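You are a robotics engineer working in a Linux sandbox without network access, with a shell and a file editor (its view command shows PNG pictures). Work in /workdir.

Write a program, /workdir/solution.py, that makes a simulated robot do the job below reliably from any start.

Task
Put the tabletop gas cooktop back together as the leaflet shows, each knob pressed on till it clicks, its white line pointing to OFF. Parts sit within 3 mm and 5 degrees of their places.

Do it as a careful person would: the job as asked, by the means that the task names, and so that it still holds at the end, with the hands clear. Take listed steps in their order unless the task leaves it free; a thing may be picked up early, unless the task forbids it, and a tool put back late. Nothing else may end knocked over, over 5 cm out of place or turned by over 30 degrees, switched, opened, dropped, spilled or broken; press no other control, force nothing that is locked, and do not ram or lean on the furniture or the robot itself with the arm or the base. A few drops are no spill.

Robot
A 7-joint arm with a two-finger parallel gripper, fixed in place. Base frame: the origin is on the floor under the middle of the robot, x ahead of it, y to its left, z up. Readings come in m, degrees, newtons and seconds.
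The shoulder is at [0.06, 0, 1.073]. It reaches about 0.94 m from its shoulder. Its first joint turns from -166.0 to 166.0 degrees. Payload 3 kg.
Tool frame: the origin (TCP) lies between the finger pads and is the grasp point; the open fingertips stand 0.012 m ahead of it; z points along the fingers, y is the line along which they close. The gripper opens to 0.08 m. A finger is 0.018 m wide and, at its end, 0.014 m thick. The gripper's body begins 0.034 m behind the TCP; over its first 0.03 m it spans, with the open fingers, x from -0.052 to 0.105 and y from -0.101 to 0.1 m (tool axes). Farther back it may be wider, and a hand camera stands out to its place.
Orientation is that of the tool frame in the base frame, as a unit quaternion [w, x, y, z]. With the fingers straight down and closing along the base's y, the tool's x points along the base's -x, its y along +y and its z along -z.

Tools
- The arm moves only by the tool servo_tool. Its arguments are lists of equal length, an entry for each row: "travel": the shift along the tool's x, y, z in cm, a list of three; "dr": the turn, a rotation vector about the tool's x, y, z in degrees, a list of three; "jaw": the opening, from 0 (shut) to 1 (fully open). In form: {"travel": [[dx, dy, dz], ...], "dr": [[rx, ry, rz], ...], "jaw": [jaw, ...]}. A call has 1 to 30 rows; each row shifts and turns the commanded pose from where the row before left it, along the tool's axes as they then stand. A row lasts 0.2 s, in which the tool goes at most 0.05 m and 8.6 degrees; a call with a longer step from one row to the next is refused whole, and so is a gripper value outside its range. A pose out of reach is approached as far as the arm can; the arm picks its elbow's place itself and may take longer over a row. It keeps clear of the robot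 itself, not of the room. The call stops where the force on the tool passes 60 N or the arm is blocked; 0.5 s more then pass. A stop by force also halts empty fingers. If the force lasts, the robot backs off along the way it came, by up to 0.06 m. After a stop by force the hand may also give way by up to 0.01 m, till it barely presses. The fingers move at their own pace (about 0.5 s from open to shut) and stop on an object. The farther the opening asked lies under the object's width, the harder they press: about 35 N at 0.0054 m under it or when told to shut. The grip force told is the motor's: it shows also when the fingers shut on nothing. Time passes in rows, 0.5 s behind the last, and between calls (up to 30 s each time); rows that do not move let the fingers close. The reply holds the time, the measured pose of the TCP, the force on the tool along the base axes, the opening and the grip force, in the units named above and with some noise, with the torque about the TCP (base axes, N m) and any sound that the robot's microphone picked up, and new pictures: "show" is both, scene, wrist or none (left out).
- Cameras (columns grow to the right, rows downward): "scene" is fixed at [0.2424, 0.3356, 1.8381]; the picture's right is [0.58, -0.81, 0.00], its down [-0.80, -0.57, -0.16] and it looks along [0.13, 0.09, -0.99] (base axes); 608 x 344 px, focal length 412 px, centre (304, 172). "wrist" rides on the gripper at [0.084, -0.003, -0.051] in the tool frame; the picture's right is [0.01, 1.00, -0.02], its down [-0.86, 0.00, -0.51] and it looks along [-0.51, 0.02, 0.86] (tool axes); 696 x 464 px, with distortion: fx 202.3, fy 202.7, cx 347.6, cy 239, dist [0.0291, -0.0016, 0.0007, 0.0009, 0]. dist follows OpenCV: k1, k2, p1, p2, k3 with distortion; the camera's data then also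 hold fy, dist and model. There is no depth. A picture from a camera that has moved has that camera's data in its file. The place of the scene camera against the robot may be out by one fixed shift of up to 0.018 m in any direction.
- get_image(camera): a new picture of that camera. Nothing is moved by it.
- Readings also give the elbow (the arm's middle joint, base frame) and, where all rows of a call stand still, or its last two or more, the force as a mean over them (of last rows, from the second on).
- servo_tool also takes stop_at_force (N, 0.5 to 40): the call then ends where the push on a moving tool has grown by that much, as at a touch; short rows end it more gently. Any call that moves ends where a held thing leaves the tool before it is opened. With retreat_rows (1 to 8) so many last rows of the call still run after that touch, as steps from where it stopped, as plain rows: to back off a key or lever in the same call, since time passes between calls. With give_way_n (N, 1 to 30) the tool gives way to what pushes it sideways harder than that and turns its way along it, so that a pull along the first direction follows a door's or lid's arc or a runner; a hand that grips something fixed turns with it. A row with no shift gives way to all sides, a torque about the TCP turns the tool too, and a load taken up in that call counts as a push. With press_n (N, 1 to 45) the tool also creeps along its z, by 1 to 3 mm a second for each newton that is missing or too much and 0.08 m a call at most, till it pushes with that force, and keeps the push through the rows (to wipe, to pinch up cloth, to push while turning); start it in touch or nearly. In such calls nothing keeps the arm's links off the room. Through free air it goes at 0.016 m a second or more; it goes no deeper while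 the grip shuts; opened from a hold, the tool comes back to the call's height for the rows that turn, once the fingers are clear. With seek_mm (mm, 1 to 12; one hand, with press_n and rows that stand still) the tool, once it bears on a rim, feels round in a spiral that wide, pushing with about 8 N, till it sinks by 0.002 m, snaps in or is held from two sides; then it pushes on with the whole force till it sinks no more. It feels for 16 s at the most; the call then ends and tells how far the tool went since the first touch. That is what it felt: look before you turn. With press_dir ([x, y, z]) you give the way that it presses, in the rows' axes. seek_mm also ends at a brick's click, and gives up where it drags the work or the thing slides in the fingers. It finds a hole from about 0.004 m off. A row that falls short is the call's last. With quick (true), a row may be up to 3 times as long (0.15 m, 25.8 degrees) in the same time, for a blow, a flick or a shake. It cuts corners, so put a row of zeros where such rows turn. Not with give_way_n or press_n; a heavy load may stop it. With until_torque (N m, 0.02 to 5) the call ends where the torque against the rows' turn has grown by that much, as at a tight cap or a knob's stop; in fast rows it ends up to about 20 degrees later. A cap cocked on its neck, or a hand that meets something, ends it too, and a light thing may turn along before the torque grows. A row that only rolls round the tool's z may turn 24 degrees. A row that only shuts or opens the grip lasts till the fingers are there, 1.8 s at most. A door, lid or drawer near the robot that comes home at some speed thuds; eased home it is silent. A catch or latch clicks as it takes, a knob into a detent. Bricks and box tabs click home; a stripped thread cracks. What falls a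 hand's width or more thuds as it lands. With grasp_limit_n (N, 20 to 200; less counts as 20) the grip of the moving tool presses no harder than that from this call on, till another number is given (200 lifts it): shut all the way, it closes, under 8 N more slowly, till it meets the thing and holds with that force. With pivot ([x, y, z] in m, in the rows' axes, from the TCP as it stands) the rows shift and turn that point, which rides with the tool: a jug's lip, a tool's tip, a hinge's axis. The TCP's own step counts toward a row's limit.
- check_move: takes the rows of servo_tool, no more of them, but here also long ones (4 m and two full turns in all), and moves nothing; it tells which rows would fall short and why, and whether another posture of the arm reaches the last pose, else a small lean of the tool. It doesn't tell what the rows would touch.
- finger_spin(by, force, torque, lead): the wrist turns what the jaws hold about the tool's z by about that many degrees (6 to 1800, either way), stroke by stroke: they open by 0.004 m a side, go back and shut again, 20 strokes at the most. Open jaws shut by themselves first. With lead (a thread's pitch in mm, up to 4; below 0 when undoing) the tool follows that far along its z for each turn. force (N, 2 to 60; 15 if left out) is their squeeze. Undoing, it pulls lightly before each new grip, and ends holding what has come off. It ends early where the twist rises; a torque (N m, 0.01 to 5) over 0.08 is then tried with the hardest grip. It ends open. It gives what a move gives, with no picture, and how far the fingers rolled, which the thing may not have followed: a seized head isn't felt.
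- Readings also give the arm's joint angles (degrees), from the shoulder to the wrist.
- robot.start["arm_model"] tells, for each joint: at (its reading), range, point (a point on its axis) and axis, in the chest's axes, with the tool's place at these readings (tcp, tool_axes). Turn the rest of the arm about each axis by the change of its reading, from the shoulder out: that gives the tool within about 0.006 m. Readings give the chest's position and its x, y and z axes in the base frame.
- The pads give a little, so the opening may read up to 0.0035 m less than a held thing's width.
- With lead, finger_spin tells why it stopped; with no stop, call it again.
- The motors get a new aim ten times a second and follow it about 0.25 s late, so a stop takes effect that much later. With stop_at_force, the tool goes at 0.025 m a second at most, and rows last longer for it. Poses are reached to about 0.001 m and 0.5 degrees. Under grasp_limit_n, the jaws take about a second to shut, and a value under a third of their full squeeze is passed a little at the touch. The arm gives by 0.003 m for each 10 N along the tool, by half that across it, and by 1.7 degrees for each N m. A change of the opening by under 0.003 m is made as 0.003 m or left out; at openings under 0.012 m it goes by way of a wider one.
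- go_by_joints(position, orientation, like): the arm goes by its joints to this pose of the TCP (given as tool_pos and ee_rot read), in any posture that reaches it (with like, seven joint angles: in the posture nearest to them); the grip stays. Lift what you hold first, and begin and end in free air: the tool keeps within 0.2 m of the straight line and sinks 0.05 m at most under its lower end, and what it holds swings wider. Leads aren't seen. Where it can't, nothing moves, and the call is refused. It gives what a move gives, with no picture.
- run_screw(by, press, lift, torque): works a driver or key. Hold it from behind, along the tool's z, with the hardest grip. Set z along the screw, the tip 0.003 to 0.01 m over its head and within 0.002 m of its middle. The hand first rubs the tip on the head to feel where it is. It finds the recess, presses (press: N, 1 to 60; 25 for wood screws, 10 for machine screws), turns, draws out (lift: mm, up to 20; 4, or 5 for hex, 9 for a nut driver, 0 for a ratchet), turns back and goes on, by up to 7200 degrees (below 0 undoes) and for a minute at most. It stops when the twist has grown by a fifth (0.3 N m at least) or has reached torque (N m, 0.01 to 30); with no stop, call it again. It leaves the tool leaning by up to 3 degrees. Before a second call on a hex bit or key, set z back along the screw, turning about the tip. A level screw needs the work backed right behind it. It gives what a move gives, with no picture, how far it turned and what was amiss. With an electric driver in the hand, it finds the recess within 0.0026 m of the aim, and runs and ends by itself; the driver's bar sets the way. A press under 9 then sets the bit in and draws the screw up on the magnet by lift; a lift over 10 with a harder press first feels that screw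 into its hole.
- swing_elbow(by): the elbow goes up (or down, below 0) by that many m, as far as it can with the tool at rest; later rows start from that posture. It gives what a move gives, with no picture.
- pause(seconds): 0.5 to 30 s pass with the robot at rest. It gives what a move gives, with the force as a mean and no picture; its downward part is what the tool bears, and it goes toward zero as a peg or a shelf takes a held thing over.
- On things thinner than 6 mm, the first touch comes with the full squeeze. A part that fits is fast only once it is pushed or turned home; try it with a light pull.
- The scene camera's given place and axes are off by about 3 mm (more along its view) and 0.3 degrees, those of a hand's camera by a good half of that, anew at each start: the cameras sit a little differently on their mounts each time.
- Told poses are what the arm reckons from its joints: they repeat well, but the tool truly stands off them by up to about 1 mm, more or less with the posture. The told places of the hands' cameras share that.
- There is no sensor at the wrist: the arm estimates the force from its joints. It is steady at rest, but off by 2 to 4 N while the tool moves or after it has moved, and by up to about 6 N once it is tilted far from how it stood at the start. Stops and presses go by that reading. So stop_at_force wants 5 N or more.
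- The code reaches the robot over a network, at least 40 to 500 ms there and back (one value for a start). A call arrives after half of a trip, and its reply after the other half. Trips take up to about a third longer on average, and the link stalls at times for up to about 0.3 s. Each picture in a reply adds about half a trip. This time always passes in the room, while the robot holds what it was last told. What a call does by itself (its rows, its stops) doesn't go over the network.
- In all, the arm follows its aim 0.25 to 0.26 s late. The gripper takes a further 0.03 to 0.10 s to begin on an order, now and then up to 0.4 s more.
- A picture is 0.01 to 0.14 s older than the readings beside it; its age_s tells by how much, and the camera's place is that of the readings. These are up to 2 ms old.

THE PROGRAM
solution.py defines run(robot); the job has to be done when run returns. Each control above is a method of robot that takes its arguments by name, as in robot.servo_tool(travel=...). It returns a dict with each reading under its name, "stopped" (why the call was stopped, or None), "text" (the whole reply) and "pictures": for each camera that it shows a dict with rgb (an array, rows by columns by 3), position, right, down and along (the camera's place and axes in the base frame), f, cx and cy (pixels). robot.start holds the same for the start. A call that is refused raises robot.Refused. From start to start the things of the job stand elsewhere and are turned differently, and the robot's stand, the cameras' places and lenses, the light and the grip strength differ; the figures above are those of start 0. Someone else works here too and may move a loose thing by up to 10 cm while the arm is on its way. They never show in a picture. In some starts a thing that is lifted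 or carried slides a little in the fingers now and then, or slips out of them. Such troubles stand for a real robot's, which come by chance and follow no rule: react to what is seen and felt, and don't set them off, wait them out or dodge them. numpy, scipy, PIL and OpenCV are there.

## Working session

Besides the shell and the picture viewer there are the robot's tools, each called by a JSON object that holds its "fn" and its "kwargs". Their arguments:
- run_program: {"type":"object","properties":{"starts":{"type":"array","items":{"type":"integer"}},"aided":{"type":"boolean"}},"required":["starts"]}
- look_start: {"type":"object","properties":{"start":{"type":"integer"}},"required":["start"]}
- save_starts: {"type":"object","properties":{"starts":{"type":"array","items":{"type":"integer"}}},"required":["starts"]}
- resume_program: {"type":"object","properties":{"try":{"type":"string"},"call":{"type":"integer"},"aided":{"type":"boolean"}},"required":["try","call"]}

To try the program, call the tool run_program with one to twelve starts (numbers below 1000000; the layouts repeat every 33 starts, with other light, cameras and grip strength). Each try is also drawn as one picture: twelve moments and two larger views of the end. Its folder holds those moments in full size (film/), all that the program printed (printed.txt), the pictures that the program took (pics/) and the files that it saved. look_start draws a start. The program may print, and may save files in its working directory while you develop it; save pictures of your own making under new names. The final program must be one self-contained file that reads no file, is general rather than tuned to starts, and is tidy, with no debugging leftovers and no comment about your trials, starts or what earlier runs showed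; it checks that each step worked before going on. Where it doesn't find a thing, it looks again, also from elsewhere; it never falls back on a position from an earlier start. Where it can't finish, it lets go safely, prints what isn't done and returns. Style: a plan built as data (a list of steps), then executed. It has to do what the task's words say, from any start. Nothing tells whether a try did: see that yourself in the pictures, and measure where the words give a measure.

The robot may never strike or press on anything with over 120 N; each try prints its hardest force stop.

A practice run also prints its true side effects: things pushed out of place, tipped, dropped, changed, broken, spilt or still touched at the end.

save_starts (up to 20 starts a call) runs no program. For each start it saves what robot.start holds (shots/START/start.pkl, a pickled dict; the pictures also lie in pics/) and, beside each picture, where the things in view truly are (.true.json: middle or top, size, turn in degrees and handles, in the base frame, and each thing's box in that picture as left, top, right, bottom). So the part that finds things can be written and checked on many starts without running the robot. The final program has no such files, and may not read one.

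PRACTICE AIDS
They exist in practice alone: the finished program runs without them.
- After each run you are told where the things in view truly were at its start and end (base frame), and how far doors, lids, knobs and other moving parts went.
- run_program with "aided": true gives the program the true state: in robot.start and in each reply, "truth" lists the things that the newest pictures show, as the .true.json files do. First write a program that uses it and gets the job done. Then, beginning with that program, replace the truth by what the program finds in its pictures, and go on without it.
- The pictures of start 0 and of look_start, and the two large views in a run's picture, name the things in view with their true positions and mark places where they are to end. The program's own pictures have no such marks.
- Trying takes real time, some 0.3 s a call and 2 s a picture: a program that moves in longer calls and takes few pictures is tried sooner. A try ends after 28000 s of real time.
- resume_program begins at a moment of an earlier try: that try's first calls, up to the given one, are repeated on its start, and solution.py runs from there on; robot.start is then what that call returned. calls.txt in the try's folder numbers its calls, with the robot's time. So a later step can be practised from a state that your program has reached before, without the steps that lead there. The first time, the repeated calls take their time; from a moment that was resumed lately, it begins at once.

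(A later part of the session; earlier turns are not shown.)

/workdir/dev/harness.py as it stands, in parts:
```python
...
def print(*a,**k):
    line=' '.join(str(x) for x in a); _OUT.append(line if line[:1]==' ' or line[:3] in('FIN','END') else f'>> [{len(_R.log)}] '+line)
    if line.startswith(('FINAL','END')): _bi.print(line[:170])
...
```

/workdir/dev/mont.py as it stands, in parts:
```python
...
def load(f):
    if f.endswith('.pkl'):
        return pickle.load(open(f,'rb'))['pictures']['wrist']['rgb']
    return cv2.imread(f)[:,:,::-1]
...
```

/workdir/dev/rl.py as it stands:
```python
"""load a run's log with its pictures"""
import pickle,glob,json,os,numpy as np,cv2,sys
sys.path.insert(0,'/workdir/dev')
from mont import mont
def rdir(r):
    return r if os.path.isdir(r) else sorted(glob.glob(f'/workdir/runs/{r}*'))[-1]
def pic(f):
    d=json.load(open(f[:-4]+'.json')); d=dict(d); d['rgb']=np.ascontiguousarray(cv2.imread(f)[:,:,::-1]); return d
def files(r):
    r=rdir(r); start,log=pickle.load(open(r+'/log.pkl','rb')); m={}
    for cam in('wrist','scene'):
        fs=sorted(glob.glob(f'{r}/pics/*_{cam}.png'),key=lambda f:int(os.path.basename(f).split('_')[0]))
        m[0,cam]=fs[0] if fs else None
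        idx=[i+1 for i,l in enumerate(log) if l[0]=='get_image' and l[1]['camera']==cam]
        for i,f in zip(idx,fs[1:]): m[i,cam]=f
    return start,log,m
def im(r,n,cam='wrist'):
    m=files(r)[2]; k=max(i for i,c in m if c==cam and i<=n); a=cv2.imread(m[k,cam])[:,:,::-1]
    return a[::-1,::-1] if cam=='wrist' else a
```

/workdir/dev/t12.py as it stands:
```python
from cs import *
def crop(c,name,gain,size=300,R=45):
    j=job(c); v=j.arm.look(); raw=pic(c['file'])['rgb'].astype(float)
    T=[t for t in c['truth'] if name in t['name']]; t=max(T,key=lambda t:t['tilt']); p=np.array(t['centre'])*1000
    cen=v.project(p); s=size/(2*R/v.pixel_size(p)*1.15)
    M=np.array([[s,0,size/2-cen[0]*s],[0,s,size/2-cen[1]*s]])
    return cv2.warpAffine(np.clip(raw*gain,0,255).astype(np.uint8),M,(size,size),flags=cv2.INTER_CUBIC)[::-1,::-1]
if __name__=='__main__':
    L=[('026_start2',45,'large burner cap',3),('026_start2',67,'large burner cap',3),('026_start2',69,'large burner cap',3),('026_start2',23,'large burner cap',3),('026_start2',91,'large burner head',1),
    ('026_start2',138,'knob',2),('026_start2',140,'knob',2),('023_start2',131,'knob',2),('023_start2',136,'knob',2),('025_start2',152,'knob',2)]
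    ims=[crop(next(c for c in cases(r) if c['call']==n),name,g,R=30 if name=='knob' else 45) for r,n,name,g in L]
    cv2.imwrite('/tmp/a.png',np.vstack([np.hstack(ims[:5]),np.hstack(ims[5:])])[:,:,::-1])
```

```bash
cd /workdir && cat src/b_vision.py
```

```text
# ---------------------------------------------------------------------------- seeing

GAMMA = 2.2     # an edge lies where the light, not the picture's value, changes fastest
ALIKE = {("black", "black"), ("black", "dark"), ("brass", "brass")}     # the first is lost before the second
GREY = np.array([1.025, 1.0, 0.96])     # the tint of the floor and the robot


def white_balance(picture):
    """The gains that take a camera's colour cast out: what is least like wood in the room is grey."""
    colours = picture["rgb"][::4, ::4].reshape(-1, 3).astype(float)
    colours = colours[(colours.min(1) > 30) & (colours.max(1) < 240)]
    warmth = colours[:, 0] / colours[:, 2]
    greys = colours[warmth <= np.percentile(warmth, 30)]
    return GREY / np.median(greys / greys[:, 1:2], 0)


class View:
    """A picture with its camera and, for the hand camera, the hand that is in the way."""

    def __init__(self, picture, gains=1.0, opening=80.0, correction=np.eye(4)):
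        u, _, vt = np.linalg.svd(np.array([picture[k] for k in ("right", "down", "along")]).T)
        self.told = frame(np.array(picture["position"]) * 1000)
        self.told[:3, :3] = u @ vt
        self.camera = self.told @ correction
        self.focal = np.array([picture["f"], picture.get("fy", picture["f"])])
        self.centre = np.array([picture["cx"], picture["cy"]])
        self.distortion = picture.get("dist", np.zeros(5))
        raw = np.asarray(picture["rgb"], np.float32)
        colours = raw * np.float32(gains)
        colours += np.clip((raw - 225) / 30, 0, 1) * (colours.max(-1, keepdims=True) - colours)   # burnt out
        self.image = cv2.GaussianBlur(colours ** GAMMA, (0, 0), 0.6) ** (1 / GAMMA)
        self.tool, self.opening = None, opening

    @property
    def eye(self):
        return self.camera[:3, 3]

    def project(self, points):
        q = (points - self.eye) @ self.camera[:3, :3]
        depth = np.maximum(q[..., 2], 1e-3)
        x, y = q[..., 0] / depth, q[..., 1] / depth
        k1, k2, p1, p2, k3 = self.distortion
        r2 = np.minimum(x * x + y * y, 6.0)
        gain = 1 + r2 * (k1 + r2 * (k2 + r2 * k3))
        return np.stack([x * gain + 2 * p1 * x * y + p2 * (r2 + 2 * x * x),
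                         y * gain + 2 * p2 * x * y + p1 * (r2 + 2 * y * y)], -1) * self.focal + self.centre

    def sample(self, pixels):
        """Colours at a two-dimensional array of pixels."""
        return cv2.remap(self.image, np.clip(pixels, -1e4, 1e4).astype(np.float32), None,
                         cv2.INTER_LINEAR, borderMode=cv2.BORDER_REPLICATE)

    def shows(self, points, margin=2.5):
        """Which points are in the picture and neither behind nor before the hand."""
        pixels = self.project(points)
        seen = ((pixels > 4) & (pixels < np.array(self.image.shape[1::-1]) - 5)).all(-1)
        if self.tool is not None:
            to_tool = inverse(self.tool)
            eye = apply(to_tool, self.eye)
            ways = apply(to_tool, points) - eye + 1e-9
            for low, high in hand_boxes(self.opening)[:7]:
                a, b = (low - margin - eye) / ways, (high + margin - eye) / ways
                seen &= np.minimum(a, b).max(-1) > np.maximum(a, b).min(-1)
        return seen

    def pixel_size(self, point):
        return float(np.linalg.norm(point - self.eye) / self.focal[0])

    def plan(self, pose, half, cell):
        """The picture as seen from straight above on the pose's xy plane, and where it is valid."""
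        xs, ys = (np.arange(-h, h + cell / 2, cell) for h in half)
        points = apply(pose, grid(xs, ys, [0])).reshape(len(xs), len(ys), 3)
        return points, self.sample(self.project(points)), self.shows(points)


@dataclass
class Trace:
    """The edges of a body that a view should show."""
    rows: np.ndarray        # the edge samples, in the body's frame
    signs: np.ndarray       # +1 where it is brighter outside, -1 inside, 0 either
    share: float            # the part of the edges that nothing else hides

    def pixels(self, view, pose):
        """Points in the room, their pixels and the edges' outward normals in the picture."""
        points = apply(pose, self.rows[:, :3])
        pixels = view.project(points)
        tangents, outs = (view.project(points + self.rows[:, k:k + 3] @ pose[:3, :3].T * 0.1) - pixels
                          for k in (3, 12))
        normals = unit(tangents)[:, ::-1] * (1, -1)
        return points, pixels, normals * np.where((normals * outs).sum(1) < 0, -1, 1)[:, None]


def trace(shape, pose, view, others=(), most=None):
    """The visible edges of a shape; `others` are (shape, pose) pairs that may hide or back it."""
    rows = shape.edges
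    eye = apply(inverse(pose), view.eye)
    ways = unit(eye - rows[:, :3])
    first, second = (rows[:, 6:9] * ways).sum(1), (rows[:, 9:12] * ways).sum(1)
    keep = np.flatnonzero((first * second < 0) | ((rows[:, 15] > 0) & (np.minimum(first, second) > 0.05)))
    if most:
        keep = keep[::max(1, len(keep) // most)]
    rows, ways = rows[keep], ways[keep]
    starts = rows[:, :3] + unit(rows[:, 6:9] + rows[:, 9:12]) * 0.6
    beside = starts + unit(rows[:, 12:15] - ways * (rows[:, 12:15] * ways).sum(1, keepdims=True))
    keep = ~shape.blocks(starts, ways)
    backed = np.flatnonzero(keep & (rows[:, 16] > 0))
    keep[backed] = ~shape.blocks(beside[backed], -ways[backed])
    rows, outside, inside = rows[keep], apply(pose, beside[keep]), apply(pose, (3 * starts - 2 * beside)[keep])
    keep, signs, painted = view.shows(outside), rows[:, 16].copy(), rows[:, 16] < 0
    for other, other_pose in others:
        to_other = inverse(other_pose)
        starts = apply(to_other, outside)
        ways = unit(apply(to_other, view.eye) - starts)
        if other is HOUSING:
            on_plate = (np.abs(starts - ways * starts[:, 2:] / ways[:, 2:])[:, :2] < PLATE).all(1)
            keep &= ~on_plate | (starts[:, 2] > MIRRORED) | (shape.kind == "fitting")
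            continue
        keep &= ~other.blocks(starts + 2 * ways, ways)
        backed = other.blocks(starts, -ways)
        signs[backed & ~painted] = 0
        if (shape.colour, other.colour) in ALIKE:
            keep &= painted | ~(backed | other.blocks(apply(to_other, inside), -ways))
    return Trace(rows[keep], signs[keep], float(keep.mean()) if len(keep) else 0.0)


def step_size(step, signs):
    return np.where(signs == 0, np.linalg.norm(step, axis=-1) / np.sqrt(3), step.mean(-1) * signs)


def contrast(inside, outside, signs):
    """The step in colour across edges, relative to their brightness."""
    return step_size(outside - inside, signs) / ((inside + outside).mean(-1) / 2 + 30)


def find_edges(view, pixels, normals, signs, reach):
    """How far along each normal the clearest edge lies, and its contrast."""
    steps = np.arange(-reach - 1.25, reach + 1.3, 0.25)
    colours = view.sample(pixels[:, None] + normals[:, None] * steps[:, None])
    strength = contrast(colours[:, :-6], colours[:, 6:], signs[:, None])
    light = colours ** GAMMA
    slope = step_size(light[:, 6:] - light[:, :-6], signs[:, None])
    steps, each = steps[3:-3], np.arange(len(pixels))
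    middle = slope[:, 2:-2]
    peaks = (middle >= slope[:, 1:-3]) & (middle >= slope[:, 3:-1])
    best = np.argmax(peaks * strength[:, 2:-2] * np.exp(-0.5 * (steps[2:-2] / reach) ** 2), 1) + 2
    a, b, c = slope[each, best - 2], slope[each, best], slope[each, best + 2]
    offsets = steps[best] + 0.25 * np.clip((a - c) / np.minimum(a - 2 * b + c, -1e-6), -1, 1)
    return offsets, strength[each, best] * peaks[each, best - 2]


def edge_equations(edges, pose, view, reach, pivot):
    """Weighted rows of the misfit: its slopes by the body's and the camera's shift and turn."""
    points, pixels, normals = edges.pixels(view, pose)
    offsets, strength = find_edges(view, pixels, normals, edges.signs, reach)
    pull = np.stack([((view.project(points + axis * 0.1) - pixels) * normals).sum(1) * 10
                     for axis in np.eye(3)], 1)
    axes, degree = view.camera[:3, :3], np.radians(1)
    slopes = np.hstack([pull, np.cross(points - pivot, pull) * degree,
                        -pull @ axes, -np.cross(points - view.eye, pull) @ axes * degree])
    weights = np.clip((strength - 0.03) / 0.15, 0, 1) * min(1.0, 80 / len(points)) / 0.4 ** 2
    return slopes, offsets, weights


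def fit(shapes, guess, views, spread, others=(), axes=np.eye(3), pivot=None, prior=None,
        reaches=(5, 4, 3, 2, 1.5, 1.5), camera_spread=None):
    """The pose at which the shapes' edges lie best on those in the views.

    `spread` tells how far it may lie from `prior`, in shifts and turns along `axes`.
    With `camera_spread` the views' common camera error is solved for too, and applied to them.
    """
    pose, prior = guess, guess if prior is None else prior
    pivot = apply(inverse(prior), apply(prior, shapes[0].middle) if pivot is None else pivot)
    to_axes = np.kron(np.eye(2), axes.T)
    stiffness = np.zeros((12, 12))
    stiffness[:6, :6] = to_axes.T @ np.diag(1 / np.square(spread)) @ to_axes
    stiffness[6:, 6:] = np.diag(1 / np.square(camera_spread or [1e-4] * 6))
    for turn, reach in enumerate(reaches):
        if turn % 2 == 0:
            traces = [(trace(s, pose, v, others), v) for v in views for s in shapes]
            traces = [(t, v) for t, v in traces if len(t.rows) > 3]
        if not traces:
            break
        centre = apply(pose, pivot)
        slopes, offsets, weights = map(np.concatenate, zip(*[
            edge_equations(t, pose, v, reach, centre) for t, v in traces]))
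        correction = inverse(views[0].told) @ views[0].camera if camera_spread else np.eye(4)
        so_far = np.r_[centre - apply(prior, pivot), rotation_vector(pose @ inverse(prior)),
                       correction[:3, 3], rotation_vector(correction)]
        step = np.zeros(12)
        for scale in np.array([1.0, 0.5, 0.3, 0.25]) * reach:
            weighted = slopes.T * weights / (1 + ((offsets - slopes @ step) / scale) ** 2) ** 2
            step = np.linalg.solve(weighted @ slopes + stiffness, weighted @ offsets - stiffness @ so_far)
        pose = shifted(turned(pose, step[3:6], centre), step[:3])
        if camera_spread:
            for view in views:
                view.camera = view.camera @ frame(step[6:9], tilt=step[9:])
    return pose


def borne_out(edges, pose, view):
    """How well, from 0 to 1, a view shows each of the traced edges, and their normals in it."""
    _, pixels, normals = edges.pixels(view, pose)
    offsets, strength = find_edges(view, pixels, normals, edges.signs, 1.5)
    needed = np.where(edges.signs > 0, 0.2, 0.07)
    return np.clip(2 - np.abs(offsets) / 0.6, 0, 1) * np.clip(strength / needed, 0, 1) ** 2, normals


def agreement(shape, pose, views, others=()):
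    """The part of the shape's visible edges that the views bear out; 0 if too few are visible."""
    hits, share = [], 0.0
    for view in views:
        edges = trace(shape, pose, view, others)
        if len(edges.rows) > 8:
            hits.append(borne_out(edges, pose, view)[0])
            share += edges.share
    return float(np.concatenate(hits).mean() * min(1.0, share / 0.35)) if hits else 0.0


def distinctness(shape, pose, view, others=()):
    """Less than 1 where a view shows only a short arc, or straight lines in a colour like the wood's."""
    edges = trace(shape, pose, view, others)
    if len(edges.rows) <= 8:
        return 0.0
    hits, normals = borne_out(edges, pose, view)
    roundness = np.linalg.eigvalsh(normals.T * hits @ normals)[0] / (hits.sum() + 1)
    return float(min(1.0, edges.share / 0.7, roundness / 0.15 if shape.colour == "brass" else 1.0))


def best_starts(shape, poses, shifts, view, cell, others=(), count=3):
    """Of the poses, each moved by each shift, the few whose edges show most contrast."""
    found = []
    for pose in poses:
        edges = trace(shape, pose, view, others, most=110)
        if len(edges.rows) < 8:
            continue
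        points, _, normals = edges.pixels(view, pose)
        pixels = view.project(points + shifts[:, None])
        across = normals * max(1.2, 0.7 * cell / view.pixel_size(pose[:3, 3]))
        steps = contrast(view.sample(pixels - across), view.sample(pixels + across), edges.signs)
        scores = np.clip(steps / np.where(edges.signs > 0, 0.7, 0.35), -0.5, 1).mean(1)
        found.append((scores.max() * min(1.0, edges.share / 0.35), shifted(pose, shifts[scores.argmax()])))
    return [pose for _, pose in sorted(found, key=lambda f: -f[0])[:count]]


def peaks(score, count, apart):
    """Indices of the highest separate maxima of a map."""
    top = (score >= cv2.dilate(score, np.ones((apart, apart), np.uint8))) & (score > 0)
    found = np.argwhere(top)
    return [tuple(i) for i in found[np.argsort(-score[top])[:count]]]


def cooktop_guesses(view, centre, levels):
    """Poses at which a bare metal rectangle of the plate's size is surrounded by wood."""
    cell, found = 6.0, []
    a, b = (PLATE / cell).astype(int)
    for level in levels:
        points, colours, valid = view.plan(frame((*centre[:2], level)), (900, 900), cell)
        wood = np.clip((colours[..., 0] - colours[..., 2]) / (colours.sum(-1) + 30) / 0.15, 0, 1)
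        layers = np.dstack([wood, np.minimum(colours.mean(-1) / 70, 1)]) * valid[..., None]
        layers = np.dstack([layers[..., 0], layers[..., 1] * (1 - layers[..., 0])]).astype(np.float32)
        middle = (np.array(wood.shape) - 1) / 2
        for yaw in range(0, 180, 4):
            warp = cv2.getRotationMatrix2D(tuple(middle), -yaw, 1)
            wood, metal = cv2.split(cv2.warpAffine(layers, warp, valid.shape))
            ends, sides = (cv2.blur(wood - metal, size) for size in ((2 * b, 3), (3, 2 * a)))
            score = 2 * cv2.blur(metal, (2 * b, 2 * a))
            for sign in (-1, 1):
                score += (np.roll(ends, sign * (a + 2), 0) - np.roll(ends, sign * (a - 2), 0)) / 2
                score += (np.roll(sides, sign * (b + 2), 1) - np.roll(sides, sign * (b - 2), 1)) / 4
            for index in peaks(score, 2, 15):
                pose = frame((*centre[:2], level), yaw) @ frame((*(index - middle) * cell, 0))
                found.append((score[index], pose))
    guesses = []
    for _, pose in sorted(found, key=lambda f: -f[0]):
        if all(gap(pose, g) > 45 for g in guesses):
            guesses.append(pose)
    return guesses[:4]


LEVEL = (20, 20, 10, 0.01, 0.01, 10)        # spread of a pose that is known to be level


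def find_cooktop(view, centre, assembly, levels=(780, 800, 820), hints=()):
    """The likeliest pose of the cooktop, with the assembly on it, and how well a view agrees."""
    best = (0.0, frame(centre))
    for guess, flip in itertools.product([*hints, *cooktop_guesses(view, centre, levels)], (0, 180)):
        poses = [guess @ frame((0, 0, z), flip + yaw) for z in (-12, 0, 12) for yaw in (-3, -1, 1, 3)]
        steps = np.arange(-30, 31, 3)
        for start in best_starts(assembly, poses, grid(steps, steps, [0]), view, 3, count=2):
            pose = fit([assembly, HOUSING], start, [view], LEVEL)
            score = agreement(assembly, pose, [view]) * agreement(HOUSING, pose, [view])
            best = max(best, (np.sqrt(score), pose), key=lambda b: b[0])
    return best


def find_leaflet(views, cooktop):
    """The pose of the leaflet behind the cooktop or, where views don't show it, the worst that it may have."""
    others = [(HOUSING, cooktop)]
    poses = [cooktop @ frame((x, y, TABLE_LEVEL), yaw)
             for x, y, yaw in grid(range(-120, 121, 60), (165, 190, 215), range(-14, 15, 2))]
    shifts = grid(range(-30, 31, 4), range(-12, 13, 4), [0]) @ cooktop[:3, :3].T
    fits = [fit([LEAFLET], start, views, (9, 9, 0.01, 0.01, 0.01, 3), others)
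            for view in views for start in best_starts(LEAFLET, poses, shifts, view, 4, others, 6)]
    score, pose = max(((agreement(LEAFLET, pose, views, others), pose) for pose in fits), key=lambda f: f[0],
                      default=(0.0, None))
    return [pose] if score > 0.6 else [cooktop @ frame((x, 145, TABLE_LEVEL)) for x in (-110, 110)]
```

```bash
cd /workdir && cat src/c_world.py; cat dev/harness.py; cat build.sh; cat dev/s.sh; cat dev/ed.py
```

```text
# ---------------------------------------------------------------------------- the worktop

@dataclass(eq=False)
class Part:
    shape: Shape
    pose: np.ndarray
    score: float = 0.0
    fitted: object = None   # the step by which it was put in its place
    visits: int = 0         # how often the hand has come for it in vain

    @property
    def overturned(self):
        return lean(self.pose) > 60


def ground(points):
    """The level of the bare plate, board or table under points of the cooktop's frame."""
    xy = points[..., :2]
    level = np.where((np.abs(xy - BOARD_MIDDLE) < BOARD).all(-1), BOARD_LEVEL, TABLE_LEVEL)
    return np.where((np.abs(xy) < PLATE).all(-1), 0.0, level)


def off_board(pose, cooktop):
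    return bool(ground(apply(inverse(cooktop), pose[:3, 3])) == TABLE_LEVEL)


def perched(shape, pose, cooktop):
    """Whether a pose has the shape on its side on top of other things, where it couldn't stay."""
    points = apply(inverse(cooktop) @ pose, shape.edges[:, :3])
    return 55 < lean(pose) < 135 and (points[:, 2] - ground(points)).min() > 7


class Relief:
    """A height map of the worktop with the things on it."""
    CELL, HALF = 2.0, np.array([760.0, 460.0])
    MARGINS = (8, 5, 3, 1)

    def __init__(self, cooktop, leaflets, bodies):
        self.cooktop, self.to_cooktop = cooktop, inverse(cooktop)
        xs, ys = (np.arange(-h, h + 1, self.CELL) for h in self.HALF)
        cells = grid(xs, ys, [0]).reshape(len(xs), len(ys), 3)
        self.solid = ground(cells).astype(np.float32)
        for shape, pose in bodies:
            points = apply(self.to_cooktop @ pose, shape.cloud)
            np.maximum.at(self.solid, self.index(points), points[:, 2])
        self.core = cv2.erode(self.solid, np.ones((3, 3), np.uint8))
        local = np.array([apply(inverse(pose) @ cooktop, cells) for pose in leaflets])
        self.leaflet = (np.clip((local[..., 1] + 15) * 1.85, 0, 280) * (np.abs(local[..., 0]) < 225)).max(0)
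        heights = np.maximum(self.solid, TABLE_LEVEL + self.leaflet).astype(np.float32)
        self.grown = {m: cv2.dilate(heights, cv2.getStructuringElement(cv2.MORPH_ELLIPSE, (m | 1, m | 1)))
                      + m / 2 for m in self.MARGINS}

    def index(self, points):
        cells = np.round((np.clip(points[..., :2], -self.HALF, self.HALF) + self.HALF) / self.CELL)
        return cells[..., 0].astype(int), cells[..., 1].astype(int)

    def taken(self, points, level):
        """Where, of places in the cooktop's frame, something stands up from a level."""
        return self.grown[3][self.index(points)] > level + 3.7

    def over(self, heights, points):
        points = apply(self.to_cooktop, points)
        return float((points[..., 2] - heights[self.index(points)]).min())

    def headroom(self, points, margin=None):
        """How far the points could sink before they touch, or come within the margin."""
        return self.over(self.grown[margin] if margin else self.solid, points)

    def room(self, points):
        """The widest margin that the points keep, or 0."""
        return next((m for m in self.MARGINS if self.headroom(points, m) > 0), 0)

    def stuck(self, points):
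        """Whether any of the points lies well inside something."""
        return self.over(self.core, points) < 0

    def rested(self, shape, pose):
        """The pose raised or lowered till the shape rests on, or nests in, what is there."""
        points = apply(pose, shape.cloud)
        return shifted(pose, -UP * min(self.over(self.solid, points), self.over(self.core, points), key=abs))


def darkness(colours, brass):
    """How much like the black, or the brass, parts colours are."""
    if brass:
        return np.log((colours[..., :2].mean(-1) + 25) / (colours[..., 2] + 25)) - 0.3 * np.log(colours[..., 2] + 25)
    return -np.log(colours.max(-1) + 25)


def part_spots(shape, view, relief, centre, half, count):
    """Places around a centre at which something of the shape's size and colour lies."""
    cell, spots = 2.5, []
    height = 8 if shape.kind == "support" else 0.7 * shape.height
    hole = {"bowl": 0.45, "support": 0.89}.get(shape.kind, 0) * shape.radius
    steps = np.arange(-36, 37) * cell
    radii = np.hypot(*np.meshgrid(steps, steps))
    body = (radii < shape.radius) & (radii >= hole)
    around = ~body & (radii < shape.radius + 11) & (radii > hole - 11)
    kernel = (body / body.sum() - around / around.sum()).astype(np.float32)
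    centre = apply(relief.to_cooktop, centre)
    for level in (BOARD_LEVEL, 0):
        plane = relief.cooktop @ frame((*centre[:2], level + height))
        points, colours, valid = view.plan(plane, np.add(half, shape.radius), cell)
        dark = darkness(colours, shape.colour == "brass")
        dark[~valid] = np.median(dark[valid]) if valid.any() else 0
        score = cv2.filter2D(dark, -1, kernel)
        local = apply(relief.to_cooktop, points)
        score[(ground(local) == 0) != (level == 0)] = 0
        score[(relief.leaflet[relief.index(local)] > 20) | (local[..., 1] < TABLE_FRONT)] = 0
        if shape.kind in ("cap", "knob"):       # what is known to be in their line of sight is as dark
            ways = apply(relief.to_cooktop, view.eye) - local
            taken = relief.taken(local, level) | relief.taken(local - ways * level / ways[..., 2:], 0)
            score *= (1 - 0.7 * cv2.filter2D(taken.astype(np.float32), -1, body / body.sum())) ** 2
        spots += [(score[i], points[i] - UP * height) for i in peaks(score, count, 9) if score[i] > 0.1]
    return [place for _, place in sorted(spots, key=lambda s: -s[0])[:count]]


def has_colour(shape, pose, view, others):
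    """Whether the inside of the shape's outline is brass or black, as the shape is."""
    rows = trace(shape, pose, view, others).rows
    rows = rows[rows[:, 16] >= 0]
    if len(rows) < 8:
        return False
    colours = view.sample(view.project(apply(pose, rows[:, :3] - 2.5 * rows[:, 12:15]))[None])[0]
    red, green, blue = np.percentile(colours, 35, 0)
    if shape.colour == "brass":
        return green > 25 and blue < (0.62 if green < 165 else 0.93) * min(red, green)  # glare bleaches it
    return max(red, green, blue) < 125 and min(red, green) - blue < 45


# The other ways in which small parts can come to rest, as (tilt, turn about their own axis).
KNOB_FALLS = [(122, 0), (101, 20), (86, 45), (85, 67), (93, 90), (47, 0), (47, 45), (47, 90)]
FALLS = {"head": [(180, 0), (90, 0)],
         "cap": [(90, 0)],
         "knob": [(180, 0)] + sorted({(tilt, (end + side * turn) % 360) for tilt, turn in KNOB_FALLS
                                      for end in (0, 180) for side in (1, -1)})}


def postures(shape, tilted):
    """Ways in which the shape may lie: upright at any turn, or else leaning or fallen over."""
    yaws = np.arange(0, max(shape.period, 1), 10 if shape.kind == "support" else 20)
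    if not tilted:
        return [frame(yaw=yaw) for yaw in yaws]
    most = min(28.0, np.degrees(np.arcsin(min(1.0, 20 / shape.radius))))
    tilts = [direction(a) * most * k for a in range(0, 360, 45) for k in (0.5, 1)]
    return ([frame(tilt=t) @ frame(yaw=yaw) for t in tilts for yaw in yaws]
            + [frame(yaw=yaw, tilt=(0, tilt, 0)) @ frame(yaw=turn) for tilt, turn in FALLS.get(shape.kind, ())
               for yaw in (yaws if tilt == 180 else range(0, 360, 15))])


LYING = (8, 8, 4, 8, 8, 15)         # spread of a free pose
RESTING = (8, 8, 0.5, 8, 8, 15)     # of one that may lean on a known level
STANDING = (8, 8, 1, 0.5, 0.5, 15)  # and of one that stands flat on it


def stripe_contrast(pose, views):
    """How much brighter than its sides the place of a knob's white line is."""
    points = apply(pose, grid([-3.8, 0, 3.8], [5, 8.5, 12], [26.1])).reshape(3, 3, 3)
    shades = [view.sample(view.project(points)).min(-1) for view in views]
    return float(np.mean([s[1] - (s[0] + s[2]) / 2 for s in shades]))


def shows_foot(shape, pose, view):
    """Whether a view shows the sharp near edge of the foot of a cap that lies upside down."""
    facing = bearing(apply(inverse(pose), view.eye))
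    points = [[direction(facing + angle) * (shape.radius - 8.5 + offset) for angle in range(-88, 90, 3)]
              for offset in np.arange(-3.75, 4, 1.5)]
    shades = view.sample(view.project(apply(pose, points))).reshape(6, 6, -1).mean(2)
    return np.median(np.abs(np.diff(shades, 2, axis=0)).max(0) / (shades.mean(0) + 10)) > 0.16


def faced(shape, pose, views, others):
    """Of the poses that have the same outline, the one that the details in the views speak for."""
    if shape.kind in ("bowl", "support"):
        return pose
    pose = fit([shape], pose, views, LYING, others, reaches=(4, 3, 2))
    if shape.kind == "knob":
        return max((pose, pose @ frame(yaw=180)), key=lambda p: stripe_contrast(p, views))
    twin = fit([shape], pose @ frame(2 * shape.hub, tilt=(180, 0, 0)), views, LYING, others, reaches=(4, 3, 2))
    up, down = sorted((pose, twin), key=lean)
    if shape.kind == "cap" and lean(up) < 45:
        return down if any(shows_foot(shape, down, view) for view in views) else up
    return down if agreement(shape, down, views, others) > agreement(shape, up, views, others) + 0.05 else up


def refine(shape, start, views, relief, others):
    """The part that is fitted from a start, flat unless it agrees clearly better when it leans."""
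    start = faced(shape, start, views, others)
    free = fit([shape], start, views, LYING, others)
    leaning, rise = [free], (relief.rested(shape, free) - free)[2, 3]
    if 3 < abs(rise) < 20:
        sight = views[-1].eye - apply(free, shape.middle)
        leaning.append(fit([shape], shifted(free, sight * rise / sight[2]), views, RESTING, others,
                           reaches=(3, 2, 1.5, 1.5)))
    fits = [Part(shape, pose, agreement(shape, pose, views, others) - 0.04
                 - 0.03 * max(0.0, gap(pose, relief.rested(shape, pose)) - 4)) for pose in leaning]
    for pose in (start, free):
        if not 12 < lean(pose) < 168:
            flat = frame(pose[:3, 3], bearing(pose[:, 0]), (180 * (lean(pose) > 90), 0, 0))
            flat = fit([shape], relief.rested(shape, flat), views, STANDING, others, reaches=(3, 2, 1.5, 1.5))
            fits.append(Part(shape, flat, agreement(shape, flat, views, others)))
    best = max(fits, key=lambda p: p.score)
    if perched(shape, best.pose, relief.cooktop) or not has_colour(shape, best.pose, views[-1], others):
        best.score = 0.0
    elif best.overturned or off_board(best.pose, relief.cooktop):
        best.score *= max(distinctness(shape, best.pose, view, others) for view in views)
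    return best


def part_at(shape, place, views, relief, others, tilted=False):
    """The best fit of the shape near a place."""
    poses = [relief.rested(shape, shifted(p, place - p[:3, :3] @ shape.middle))
             for p in postures(shape, tilted)]
    poses = [p for p in poses if not perched(shape, p, relief.cooktop)]
    steps = range(-10, 11, 2) if tilted or shape.period else range(-18, 19, 2)
    shifts = grid(steps, steps, [0])
    groups = [[p for p in poses if low <= lean(p) < high] for low, high in ((0, 35), (35, 60), (60, 181))]
    starts = [start for group, count in zip(groups, (4 if tilted else 2, 2, 4))
              for start in best_starts(shape, group, shifts, views[-1], 2, others, count)]
    return max((refine(shape, s, views, relief, others) for s in starts),
               key=lambda p: p.score, default=Part(shape, frame(place)))



# ======================= development harness =======================
import pickle as _pk, time as _tm, traceback as _tb
import builtins as _bi
_OUT=[]
_DROP=0
def print(*a,**k):
    line=' '.join(str(x) for x in a); _OUT.append(line if line[:1]==' ' or line[:3] in('FIN','END') else f'>> [{len(_R.log)}] '+line)
    if line.startswith(('FINAL','END')): _bi.print(line[:170])
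np.set_printoptions(precision=1, suppress=True, linewidth=170)
_SKIP=('t','tool_pos','ee_rot','contact_force','ft_torque','width','finger_force','joint angles','elbow','chest position','chest axes','taken','mean force','stops so far')
class _Rec:
    def __init__(s, robot):
        s.r=robot; s.start=robot.start; s.Refused=robot.Refused; s.log=[]; s.truth=robot.start.get('truth'); s.t=0; s.known={}; s.job=None; s.fmax=0; s.busy=False; s.dropped=[]; s.rng=np.random.default_rng()
        s.note(s.truth)
    def note(s,truth):
        for t in truth or []:
            c=np.array(t['centre'])*1000; key=t['name']
            if key=='cooktop knob':
                continue
            old=s.known.get(key); s.known[key]=t
            held=s.job and s.job.held and _name(s.job.held.shape)==key
            if held: t['held']=True
            if old is not None and not held and not old.get('held') and (np.linalg.norm(np.array(old['centre'])*1000-c)>3 or abs(old['tilt']-t['tilt'])>3):
                print(f'      [{len(s.log)}] !!MOVED',key,old['centre'],old['tilt'],'->',t['centre'],t['tilt'])
    def __getattr__(s, name):
        def call(**kw):
            import sys
            if _DROP and name=='servo_tool' and s.job and s.job.held and not s.busy and kw['jaw'][0]==0 and 'stop_at_force' not in kw:
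                f=sys._getframe(1); st=[]
                while f: st.append(f.f_code.co_name); f=f.f_back
                key=id(s.job.held); n=len(kw['jaw'])
                if 'travel' in st and 'place' in st and n>3 and s.dropped.count(s.job.held.shape)<(2 if s.job.held.shape is KNOB else 1):
                    s.dropped.append(s.job.held.shape)
                    if s.rng.random()<_DROP*(2 if s.job.held.shape.kind=='head' else 1):
                        s.busy=True; k=int(s.rng.integers(0,n)); m=min(n,k+2)
                        call(travel=kw['travel'][:m],dr=kw['dr'][:m],jaw=[0]*k+[min(1,(s.job.grip+14)/80)]*(m-k))
                        out=dict(call(travel=[[0,0,0]]*3,dr=[[0,0,0]]*3,jaw=[0]*3)); s.busy=False
                        T=[t for t in s.truth or [] if t['name']==_name(s.job.held.shape)]
                        print(f'      [{len(s.log)}] !!DROP',_name(s.job.held.shape),f'{k}/{n}',[(str(apply(inverse(s.job.cooktop),np.array(t['centre'])*1000).round()),t['tilt']) for t in T])
                        out['stopped']='injected drop'; return out
            out=getattr(s.r,name)(**kw); s.log.append((name,kw,{k:v for k,v in out.items() if k!='pictures'}))
            if out.get('truth'): s.truth=out['truth']; s.note(s.truth)
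            s.t=out.get('t',s.t)
            if 'contact_force' in out: s.fmax=max(s.fmax,np.linalg.norm(out['contact_force']))
            extra=[l[:170] for l in out['text'].split('\n') if l.split(':')[0] not in _SKIP and not l.startswith('joints allow') and 'as much as was asked' not in l]
            if extra: print(f'      [{len(s.log)}] ##',name,{k:v for k,v in kw.items() if k not in('travel','dr','jaw')},extra,out.get('contact_force'),out.get('width'))
            return out
        return call
def _name(shape):
    return 'cooktop knob' if shape is KNOB else next(s.name for s in PLAN if s.shape is shape)
def _err(shape,pose):
    T=[t for t in (_R.truth or []) if t['name']==_name(shape)]
    if not T: return ''
    c=apply(pose,shape.middle); t=min(T,key=lambda t:np.linalg.norm(np.array(t['centre'])*1000-c))
    per=shape.period or 1e-9
    return f"ERR {c-np.array(t['centre'])*1000} tilt {lean(pose):.1f}/{t['tilt']}"+(f" dyaw {(bearing(pose[:,0])-t['yaw']+per/2)%per-per/2:.1f}" if shape.period else '')
def _loc(job,pose):
    l=inverse(job.cooktop)@pose; return f"at {l[:3,3]} yaw {bearing(l[:,0]):.0f} lean {lean(l):.1f}"
def _wrap(name,after):
    f=getattr(Job,name,None)
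    if f is None: return
    def g(self,*a,**k):
        _R.job=self
        t=_tm.process_time(); before=None if self.in_hand is None else self.in_hand.copy()
        out=f(self,*a,**k)
        print(f'  [{len(_R.log)} t={_R.t:.0f} cpu={_tm.process_time()-t:.1f}] {name}',after(self,a,out,before)); return out
    setattr(Job,name,g)
def _hold(j,a,o,b):
    d=j.in_hand@inverse(b); sl=' !!SLIDE' if np.linalg.norm(apply(j.in_hand,j.held.shape.middle)-apply(b,j.held.shape.middle))>2.2 or np.linalg.norm(rotation_vector(d))>3 else ''
    return f"w={j.arm.width:.1f} score {agreement(j.held.shape,o.tool@j.in_hand,[o],j.bodies()):.2f} d={j.in_hand[:3,3]-b[:3,3]} r={rotation_vector(d)} {_err(j.held.shape,o.tool@j.in_hand)} {_loc(j,o.tool@j.in_hand)}{sl}"
def _truez():
    t=_R.known.get('cooktop board'); return '' if t is None else f"true z {t['foot_top_z'][1]*1000+50:.0f}"
_wrap('find_cooktop',lambda j,a,o,b:f"{j.cooktop[:3,3]} {bearing(j.cooktop[:,0]):.2f}")
_wrap('feel_plate',lambda j,a,o,b:f"{o:.1f} seen {j.cooktop[2,3]:.1f} {_truez()}")
_wrap('calibrate',lambda j,a,o,b:setattr(_R,'ct0',j.cooktop) or f"{j.cooktop[:3,3]} {bearing(j.cooktop[:,0]):.2f} cam {j.arm.correction[:3,3]} {rotation_vector(j.arm.correction)*10}/10deg")
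_wrap('survey',lambda j,a,o,b:('leaflet '+_loc(j,j.leaflets[0]) if len(j.leaflets)==1 else '!!NO LEAFLET')+''.join(f"\n      {_name(p.shape)} {p.score:.2f} {_loc(j,p.pose)} {_err(p.shape,p.pose)}" for p in j.parts if not p.fitted))
_wrap('measure',lambda j,a,o,b:f"{_name(a[0].shape)} {o} {a[0].score:.2f} {_loc(j,a[0].pose)} {_err(a[0].shape,a[0].pose)}")
_wrap('choose_grasp',lambda j,a,o,b:'!!NO GRASP' if o[0] is None else f"w={o[0].width:.0f} cost {o[0].cost:.1f} fits={o[1]} at {o[0].tool[:3,3]} twist {j.arm.twist(a[0].pose@o[0].tool):.0f} tilt {lean(a[0].pose@o[0].tool@FINGERS_DOWN):.0f} slack {j.arm.slack(a[0].pose@o[0].tool):.0f}")
def _fc(j,a,o,b):
    l=inverse(j.cooktop)@o
    return f"{len(a[0])} views {l[:2,3]} yaw {bearing(l[:,0]):.2f}"+(' !!FOLLOWED' if len(a[0])>1 else '')
_wrap('seen_cooktop',_fc)
_wrap('aim',lambda j,a,o,b:f"goal {(inverse(j.cooktop)@o)[:2,3]-a[0].seat[:2]} off {(j.arm.pose@j.in_hand-o)[:3,3]} twist {j.arm.twist(j.arm.pose):.0f} slack {j.arm.slack(j.arm.pose):.0f}")
_wrap('check_hold',_hold)
_wrap('lower',lambda j,a,o,b:f"{o} "+' '.join(str((np.array(l[2]['tool_pos'])*1000-j.tool_over(a[0],0)[:3,3])) for l in _R.log[-6:] if l[1].get('stop_at_force')==7))
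_wrap('sits',lambda j,a,o,b:f"{a[0].name} {o} {a[1].score:.2f} off {(inverse(j.cooktop)@a[1].pose)[:3,3]-a[0].seat} {_err(a[1].shape,a[1].pose)}")
_wrap('press_home',lambda j,a,o,b:' '.join(f"{l[2]['tool_pos'][2]*1000-j.cooktop[2,3]:.1f}:{l[2]['contact_force'][2]:.0f}{'*' if 'heard' in l[2]['text'] else ''}" for l in _R.log[-12:] if 'tool_pos' in l[2]))
_CASES=[]
_look=Arm.look
def _look2(self):
    import sys
    v=_look(self); j=_R.job; f=sys._getframe(1); st=[]
    while f: st.append(f.f_code.co_name); f=f.f_back
    if j is not None and j.cooktop is not None:
        _CASES.append(dict(call=len(_R.log),stack=[n for n in st if n not in('g',)][:5],cooktop=j.cooktop,leaflets=j.leaflets,parts=[(_name(p.shape),p.pose,p.fitted and p.fitted.name,p is j.held) for p in j.parts],in_hand=j.in_hand,as_taken=j.as_taken,grip=j.grip,correction=self.correction,camera=self.camera,reading={k:v for k,v in self.reading.items() if k!='pictures'},truth=_R.truth))
    return v
Arm.look=_look2
_rel=Job.release
def _release(self,*a,**k):
    print(f'  [{len(_R.log)}] release',_loc(self,self.arm.pose@self.in_hand),'F',self.arm.reading['contact_force']); return _rel(self,*a,**k)
Job.release=_release
def _final():
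    j=_R.job
    if j is None or j.cooktop is None or not _R.truth: return
    pose=hand_frame(apply(j.cooktop,(0,-110,230)),bearing(j.cooktop[:,1]))
    j.arm.move(pose); _R.get_image(camera='wrist'); out=[]; ok=True
    for s in PLAN:
        want=apply(j.cooktop,s.seat+s.shape.middle); T=[t for t in _R.truth if t['name']==_name(s.shape)]
        if not T: out.append(s.name+' unseen'); ok=False; continue
        t=min(T,key=lambda t:np.linalg.norm(np.array(t['centre'])*1000-want)); e=np.array(t['centre'])*1000-want; per=s.shape.period or 1e-9
        dy=(t['yaw']-bearing(j.cooktop[:,0])+per/2)%per-per/2
        ok&=np.linalg.norm(e)<3 and t['tilt']<5 and abs(dy)<5
        out.append(f"{np.hypot(*e[:2]):.1f}/{e[2]:.0f}"+(f"/t{t['tilt']}" if t['tilt'] else '')+(f"/y{dy:.0f}" if s.shape.period else ''))
    print('FINAL','OK' if ok and j.arm.clicks>=2 else 'BAD',' '.join(out),'clicks',j.arm.clicks)
_run=run
def run(robot):
    global _R
    _R=_Rec(robot)
    try: _run(_R); _final()
    except Exception: print(_tb.format_exc())
    finally:
        if getattr(robot,'replay',0) is not True: _pk.dump(({k:v for k,v in robot.start.items() if k!='pictures'},_R.log),open('log.pkl','wb'))
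        if getattr(robot,'replay',0) is not True: _pk.dump(_CASES,open('cases.pkl','wb'))
        print('END cpu',round(_tm.process_time()),'calls',len(_R.log),'t',round(_R.t),'fmax',round(_R.fmax))
        if getattr(robot,'replay',0) is not True: open('trace.txt','w').write('\n'.join(_OUT)+'\n')
#!/bin/bash
cd /workdir; cat src/[a-e]_*.py > dev/sol.py
cat dev/sol.py dev/harness.py > dev/solh.py
if [ "$1" = final ]; then cp dev/sol.py solution.py; else sed "s/^_DROP=0/_DROP=${1:-0}/" dev/solh.py > solution.py; fi
#!/bin/bash
# short digest of runs: troubles, moves, slides
for d in runs/$1*; do echo "== $d"; grep -E '^>>|!!|##|FINAL|END|Traceback|Error|fits=False' $d/trace.txt | grep -v 'not done' | grep -v "heard: snap'\]" | cut -c1-${2:-170}; done
def sub(path,old,new):
    path='/workdir/src/'+{'a':'a_geometry','b':'b_vision','c':'c_world','d':'d_arm','e':'e_job'}[path]+'.py' if len(path)==1 else path
    s=open(path).read(); assert s.count(old)==1,(path,old,s.count(old))
    open(path,'w').write(s.replace(old,new))
def between(path,a,b,new):
    path='/workdir/src/'+{'a':'a_geometry','b':'b_vision','c':'c_world','d':'d_arm','e':'e_job'}[path]+'.py' if len(path)==1 else path
    s=open(path).read(); assert s.count(a)==1,(a,s.count(a)); i=s.index(a); j=s.index(b,i+1) if b else len(s)
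    open(path,'w').write(s[:i]+new+s[j:])
```

```bash
cd /workdir && ls runs | grep 046; python - <<'E'
import pickle,numpy as np
np.set_printoptions(precision=3,suppress=True,linewidth=170)
import glob
d=glob.glob('runs/046*151*')[0]
st,log=pickle.load(open(d+'/log.pkl','rb'))
m=st['arm_model']
for k in m: print(k,m[k])
for i in range(690,712):
    n,kw,o=log[i]
    print(i+1,n,len(kw.get('jaw',[])),o.get('tool_pos'),o.get('joint angles'),o.get('stopped'),[l[:140] for l in o['text'].split('\n') if 'reach' in l or 'joints allow' in l])
E
```

```text
046_start135
046_start151
046_start206
046_start218
046_start239
046_start247
046_start281
046_start285
at [37.55, -15.45, 0.39, 143.53, 0.12, 51.94, 37.8]
range [[-164.0, 164.0], [-99.0, 99.0], [-164.0, 164.0], [6.0, 174.0], [-164.0, 164.0], [-33.0, 179.0], [-209.0, 119.0]]
point [[0.06, 0.0, 0.0], [0.06, 0.0, 0.0], [-0.0067, -0.0513, 0.3046], [0.056, -0.0024, 0.3266], [0.3347, 0.2144, 0.1547], [0.3347, 0.2144, 0.1547], [0.4042, 0.2684, 0.0476]]
axis [[0.0, 0.0, 1.0], [-0.6094, 0.7928, 0.0], [-0.2112, -0.1623, 0.9639], [-0.6146, 0.7888, -0.0018], [0.6216, 0.4829, -0.6168], [-0.6136, 0.7896, -0.0002], [-0.0002, -0.0004, -1.0]]
slides [False, False, False, False, False, False, False]
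tcp [0.4042, 0.2683, -0.0524]
tool_axes [[-1.0, -0.0009, 0.0002], [-0.0009, 1.0, -0.0004], [-0.0002, -0.0004, -1.0]]
691 servo_tool 2 [0.5207, 0.2251, 0.7994] [45.6, 24.2, -16.3, 139.3, 10.4, 8.9, -158.6] None ["joints allow a turn about the tool's z of: [320.0, -100.0]"]
692 get_image 0 None None None []
693 servo_tool 1 [0.5208, 0.2252, 0.7932] [45.5, 25.3, -16.1, 138.8, 10.1, 8.6, -158.6] None ["joints allow a turn about the tool's z of: [320.0, -100.0]"]
694 servo_tool 8 [0.5202, 0.2246, 0.771] [43.1, 28.8, -13.5, 137.8, 10.8, 6.0, -159.0] None ["joints allow a turn about the tool's z of: [320.0, -100.0]"]
695 servo_tool 1 [0.5204, 0.2249, 0.7713] [43.3, 28.8, -13.6, 137.8, 10.8, 6.1, -158.6] None ["joints allow a turn about the tool's z of: [320.0, -100.0]"]
696 servo_tool 4 [0.5202, 0.2256, 0.7966] [45.5, 24.6, -16.2, 139.1, 8.8, 9.0, -157.2] None ["joints allow a turn about the tool's z of: [320.0, -100.0]"]
697 get_image 0 None None None []
698 servo_tool 2 [0.5199, 0.2256, 0.8343] [50.5, 18.8, -21.7, 140.4, 6.9, 13.9, -156.0] None ["joints allow a turn about the tool's z of: [320.0, -100.0]"]
699 servo_tool 5 [0.5103, 0.2251, 0.8346] [80.3, 36.3, -43.6, 152.1, 9.8, -31.3, -142.8] None ["joints allow a turn about the tool's z of: [280.0, -110.0]"]
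700 servo_tool 3 [0.51, 0.2251, 0.8132] [82.1, 42.6, -46.0, 150.7, 3.2, -32.7, -133.2] None ['out of reach, approached as far as the arm can: row 2 (row 2: joint 6 at its end (1 is at the shoulder); short by 0.007 m and 0.0 degrees)', "joints allow a turn about the tool's z of: [260.0, -90.0]"]
701 servo_tool 2 [0.5099, 0.225, 0.8104] [81.8, 43.1, -45.6, 150.5, 3.3, -33.0, -133.0] None ['out of reach, approached as far as the arm can: row 1 (row 1: joint 6 at its end (1 is at the shoulder); short by 0.007 m and 0.0 degrees)', "joints allow a turn about the tool's z of: [260.0, -90.0]"]
702 servo_tool 2 [0.5103, 0.2258, 0.8076] [82.6, 44.2, -46.3, 150.2, 2.5, -32.8, -130.9] None ['out of reach, approached as far as the arm can: row 1 (row 1: joint 6 at its end (1 is at the shoulder); short by 0.006 m and 0.0 degrees)', "joints allow a turn about the tool's z of: [260.0, -90.0]"]
703 servo_tool 1 [0.5103, 0.2257, 0.8075] [82.6, 44.2, -46.3, 150.2, 2.5, -32.8, -131.0] None ["joints allow a turn about the tool's z of: [260.0, -90.0]"]
704 servo_tool 4 [0.51, 0.2256, 0.8369] [86.3, 39.0, -50.8, 152.3, 2.1, -29.6, -133.5] None ["joints allow a turn about the tool's z of: [290.0, -110.0]"]
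705 servo_tool 2 [0.5184, 0.2011, 0.8342] [81.1, 39.1, -50.1, 152.8, -1.8, -33.0, -134.0] None ['out of reach, approached as far as the arm can: row 2 (row 2: joint 6 at its end (1 is at the shoulder); short by 0.016 m and 0.0 degrees)', "joints allow a turn about the tool's z of: [270.0, -80.0]"]
706 servo_tool 1 [0.52, 0.1988, 0.8344] [80.5, 39.1, -50.1, 152.8, -2.2, -33.2, -134.1] None ['out of reach, approached as far as the arm can: row 1 (row 1: joint 6 at its end (1 is at the shoulder); short by 0.013 m and 0.0 degrees)', "joints allow a turn about the tool's z of: [270.0, -80.0]"]
707 servo_tool 1 [0.5206, 0.1966, 0.8343] [78.8, 37.7, -48.3, 152.8, -0.3, -32.5, -136.6] None ['out of reach, approached as far as the arm can: row 1 (row 1: joint 6 at its end (1 is at the shoulder); short by 0.011 m and 0.0 degrees)', "joints allow a turn about the tool's z of: [270.0, -80.0]"]
708 servo_tool 1 [0.5206, 0.1966, 0.8343] [78.8, 37.7, -48.3, 152.8, -0.3, -32.6, -136.6] None ["joints allow a turn about the tool's z of: [270.0, -80.0]"]
709 servo_tool 4 [0.5205, 0.1964, 0.8647] [83.8, 32.1, -53.9, 154.7, 0.2, -28.7, -139.9] None ["joints allow a turn about the tool's z of: [300.0, -110.0]"]
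710 servo_tool 6 [0.5187, 0.2022, 0.8575] [67.4, 26.8, -38.2, 154.4, 3.4, -32.7, -155.9] None ['out of reach, approached as far as the arm can: row 2 (row 2: joint 6 at its end (1 is at the shoulder); short by 0.004 m and 2.0 degrees)', "joints allow a turn about the tool's z of: [290.0, -60.0]"]
711 servo_tool 4 [0.5188, 0.203, 0.857] [68.0, 27.2, -39.9, 154.3, -0.1, -32.8, -153.8] None ['out of reach, approached as far as the arm can: row 1 (row 1: joint 6 at its end (1 is at the shoulder); short by 0.007 m and 5.0 degrees)', "joints allow a turn about the tool's z of: [290.0, -60.0]"]
712 servo_tool 4 [0.5191, 0.2039, 0.8572] [63.9, 25.9, -35.6, 154.3, 2.0, -33.1, -157.7] None ['out of reach, approached as far as the arm can: row 1 (row 1: joint 6 at its end (1 is at the shoulder); short by 0.007 m and 5.0 degrees)', "joints allow a turn about the tool's z of: [290.0, -60.0]"]
```

```bash
cd /workdir && cat dev/cs.py; cat dev/t14.py; cat dev/t18.py
```

```text
"""recorded looks as cases"""
import sys,pickle,glob,importlib; sys.path.insert(0,'/workdir/dev')
from rl import *
import sol as S
from sol import *
np.set_printoptions(precision=2,suppress=True,linewidth=200)
def shape_of(n): return KNOB if 'knob' in n else next(s.shape for s in PLAN if s.name==n)
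def name_of(shape): return 'cooktop knob' if shape is KNOB else next(s.name for s in PLAN if s.shape is shape)
class Fake:
    Refused=RuntimeError
    def __init__(s,f): s.f=f
    def get_image(s,camera): return {'pictures':{'wrist':pic(s.f)}}
def cases(pattern):
    out=[]
    for r in sorted(sum([glob.glob('/workdir/runs/'+p) for p in pattern.split()],[])):
        if not os.path.exists(r+'/cases.pkl'): continue
        m=files(r)[2]; C=pickle.load(open(r+'/cases.pkl','rb'))
        cal=next((c['cooktop'] for c in C if 'survey' in c['stack']),None)
        for c in C: c['run']=os.path.basename(r); c['file']=m[c['call'],'wrist']; c['cal']=cal; out.append(c)
    return out
def job(c,cal=False):
    j=Job.__new__(Job); a=j.arm=Arm.__new__(Arm)
    a.robot=Fake(c['file']); a.reading=c['reading']; a.camera=c['camera']; a.correction=c['correction']; a.opening=a.width; a.gains=white_balance(pic(os.path.dirname(c["file"])+"/000_wrist.png"))
    j.cooktop=c['cal'] if cal else c['cooktop']; j.parts=[]; j.doubted=[]; j.failed=[]; j.leaflets=c.get("leaflets") or find_leaflet([],j.cooktop); j.held=None; j.in_hand=c['in_hand']; j.as_taken=c['as_taken']; j.grip=c['grip']
    for n,pose,fitted,held in c['parts']:
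        p=Part(shape_of(n),pose,1,fitted and next(s for s in PLAN if s.name==fitted)); j.parts.append(p)
        if held: j.held=p
    return j
def true_pose(c,shape,near):
    T=[t for t in c['truth'] or [] if t['name']==name_of(shape)]
    if not T: return None,None
    t=min(T,key=lambda t:np.linalg.norm(np.array(t['centre'])*1000-near[:3,3]))
    return frame(np.array(t['centre'])*1000-shape.middle,t['yaw']),t['tilt']
def draw(view,raw,items,others=(),pad=14,size=420):
    P=[]
    for shape,pose,col in items:
        t=trace(shape,pose,view,others); P.append((t.pixels(view,pose)[1],col))
    allp=view.project(apply(items[0][1],items[0][0].edges[:,:3])); lo=allp.min(0)-pad; hi=allp.max(0)+pad; cen=(lo+hi)/2; s=size/(hi-lo).max()
    M=np.array([[s,0,size/2-cen[0]*s],[0,s,size/2-cen[1]*s]])
    im=cv2.warpAffine((255*(raw/255.)**0.7).astype(np.uint8),M,(size,size),flags=cv2.INTER_CUBIC)
    for px,col in P:
        for p in px: cv2.circle(im,tuple(np.round((p@M[:,:2].T+M[:,2])*16).astype(int)),16,col,-1,cv2.LINE_AA,4)
    return im[::-1,::-1]
def full_job(c):
    j=job(c); a=j.arm
    a.shoulder,a.span,a.wrist_length,a.wrist_offset=np.array([60.1,0,1072.9]),719.29,207.02,87.97
    return j
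from t12 import *
import time
for r,n,S_ in (('045_start285',141,SMALL_HEAD),('045_start285',165,SMALL_HEAD),('045_start285',143,SMALL_HEAD),('045_start285',157,SMALL_HEAD),('045_start285',227,SMALL_HEAD),('032_start70',146,LARGE_CAP),('032_start80',254,SMALL_CAP),('032_start80',256,SMALL_CAP),('032_start76',177,SMALL_HEAD),('032_start76',179,SMALL_HEAD),('031_start72',102,LARGE_HEAD),('031_start72',104,LARGE_HEAD),('031_start72',186,LARGE_HEAD),('031_start72',188,LARGE_HEAD),('031_start70',84,LARGE_HEAD),('031_start70',331,KNOB),('031_start67',162,LARGE_CAP)):
    c=next(c for c in cases(r) if c['call']==n); j=job(c); v=j.arm.look()
    part=min((p for p in j.parts if p.shape is S_),key=lambda p:gap(p.pose,j.cooktop)); j.parts.remove(part); old=list(j.parts)
    t=max((t for t in c['truth'] if t['name']==name_of(S_)),key=lambda t:t['tilt']); tp=np.array(t['centre'])*1000; t0=time.time()
    j.search([(v,part.pose[:3,3])],(130,130))
    print(r,n,'true',apply(inverse(j.cooktop),tp).round(),t['tilt'],[(apply(inverse(j.cooktop)@p.pose,S_.middle).round(),round(lean(p.pose)),round(p.score,2)) for p in j.parts if p not in old],round(time.time()-t0))
from t12 import *
import time
from multiprocessing import Pool
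def one(r):
    C=cases(r); S_=[c for c in C if c['stack'][0]=='survey'][:3]
    if len(S_)<3: return r+' none'
    nxt=next(c for c in C if c['call']>S_[-1]['call'])
    j=job(nxt); old=j.parts; j.parts=[]; views=[job(c).arm.look() for c in S_]
    views.sort(key=lambda v:apply(inverse(j.cooktop),v.eye)[0]); t=time.process_time()
    j.search([(v,apply(j.cooktop,(x*1.15,-20,0))) for v,x in zip(views,(-330,0,330))],(210,250))
    diff=[(name_of(p.shape),round(p.score,2),round(lean(p.pose)),(inverse(j.cooktop)@p.pose)[:3,3].round()) for p in j.parts if lean(p.pose)>30 or min([gap(p.pose,o.pose) for o in old if o.shape is p.shape],default=99)>8]
    return f"{r} {len(old)}->{len(j.parts)} min {min(p.score for p in j.parts):.2f} cpu {time.process_time()-t:.0f} {diff}"
if __name__=='__main__':
    R=[os.path.basename(p) for pat in sys.argv[1:] for p in sorted(glob.glob('/workdir/runs/'+pat))]
    with Pool(2) as P:
        for l in P.imap(one,R): print(l)
```

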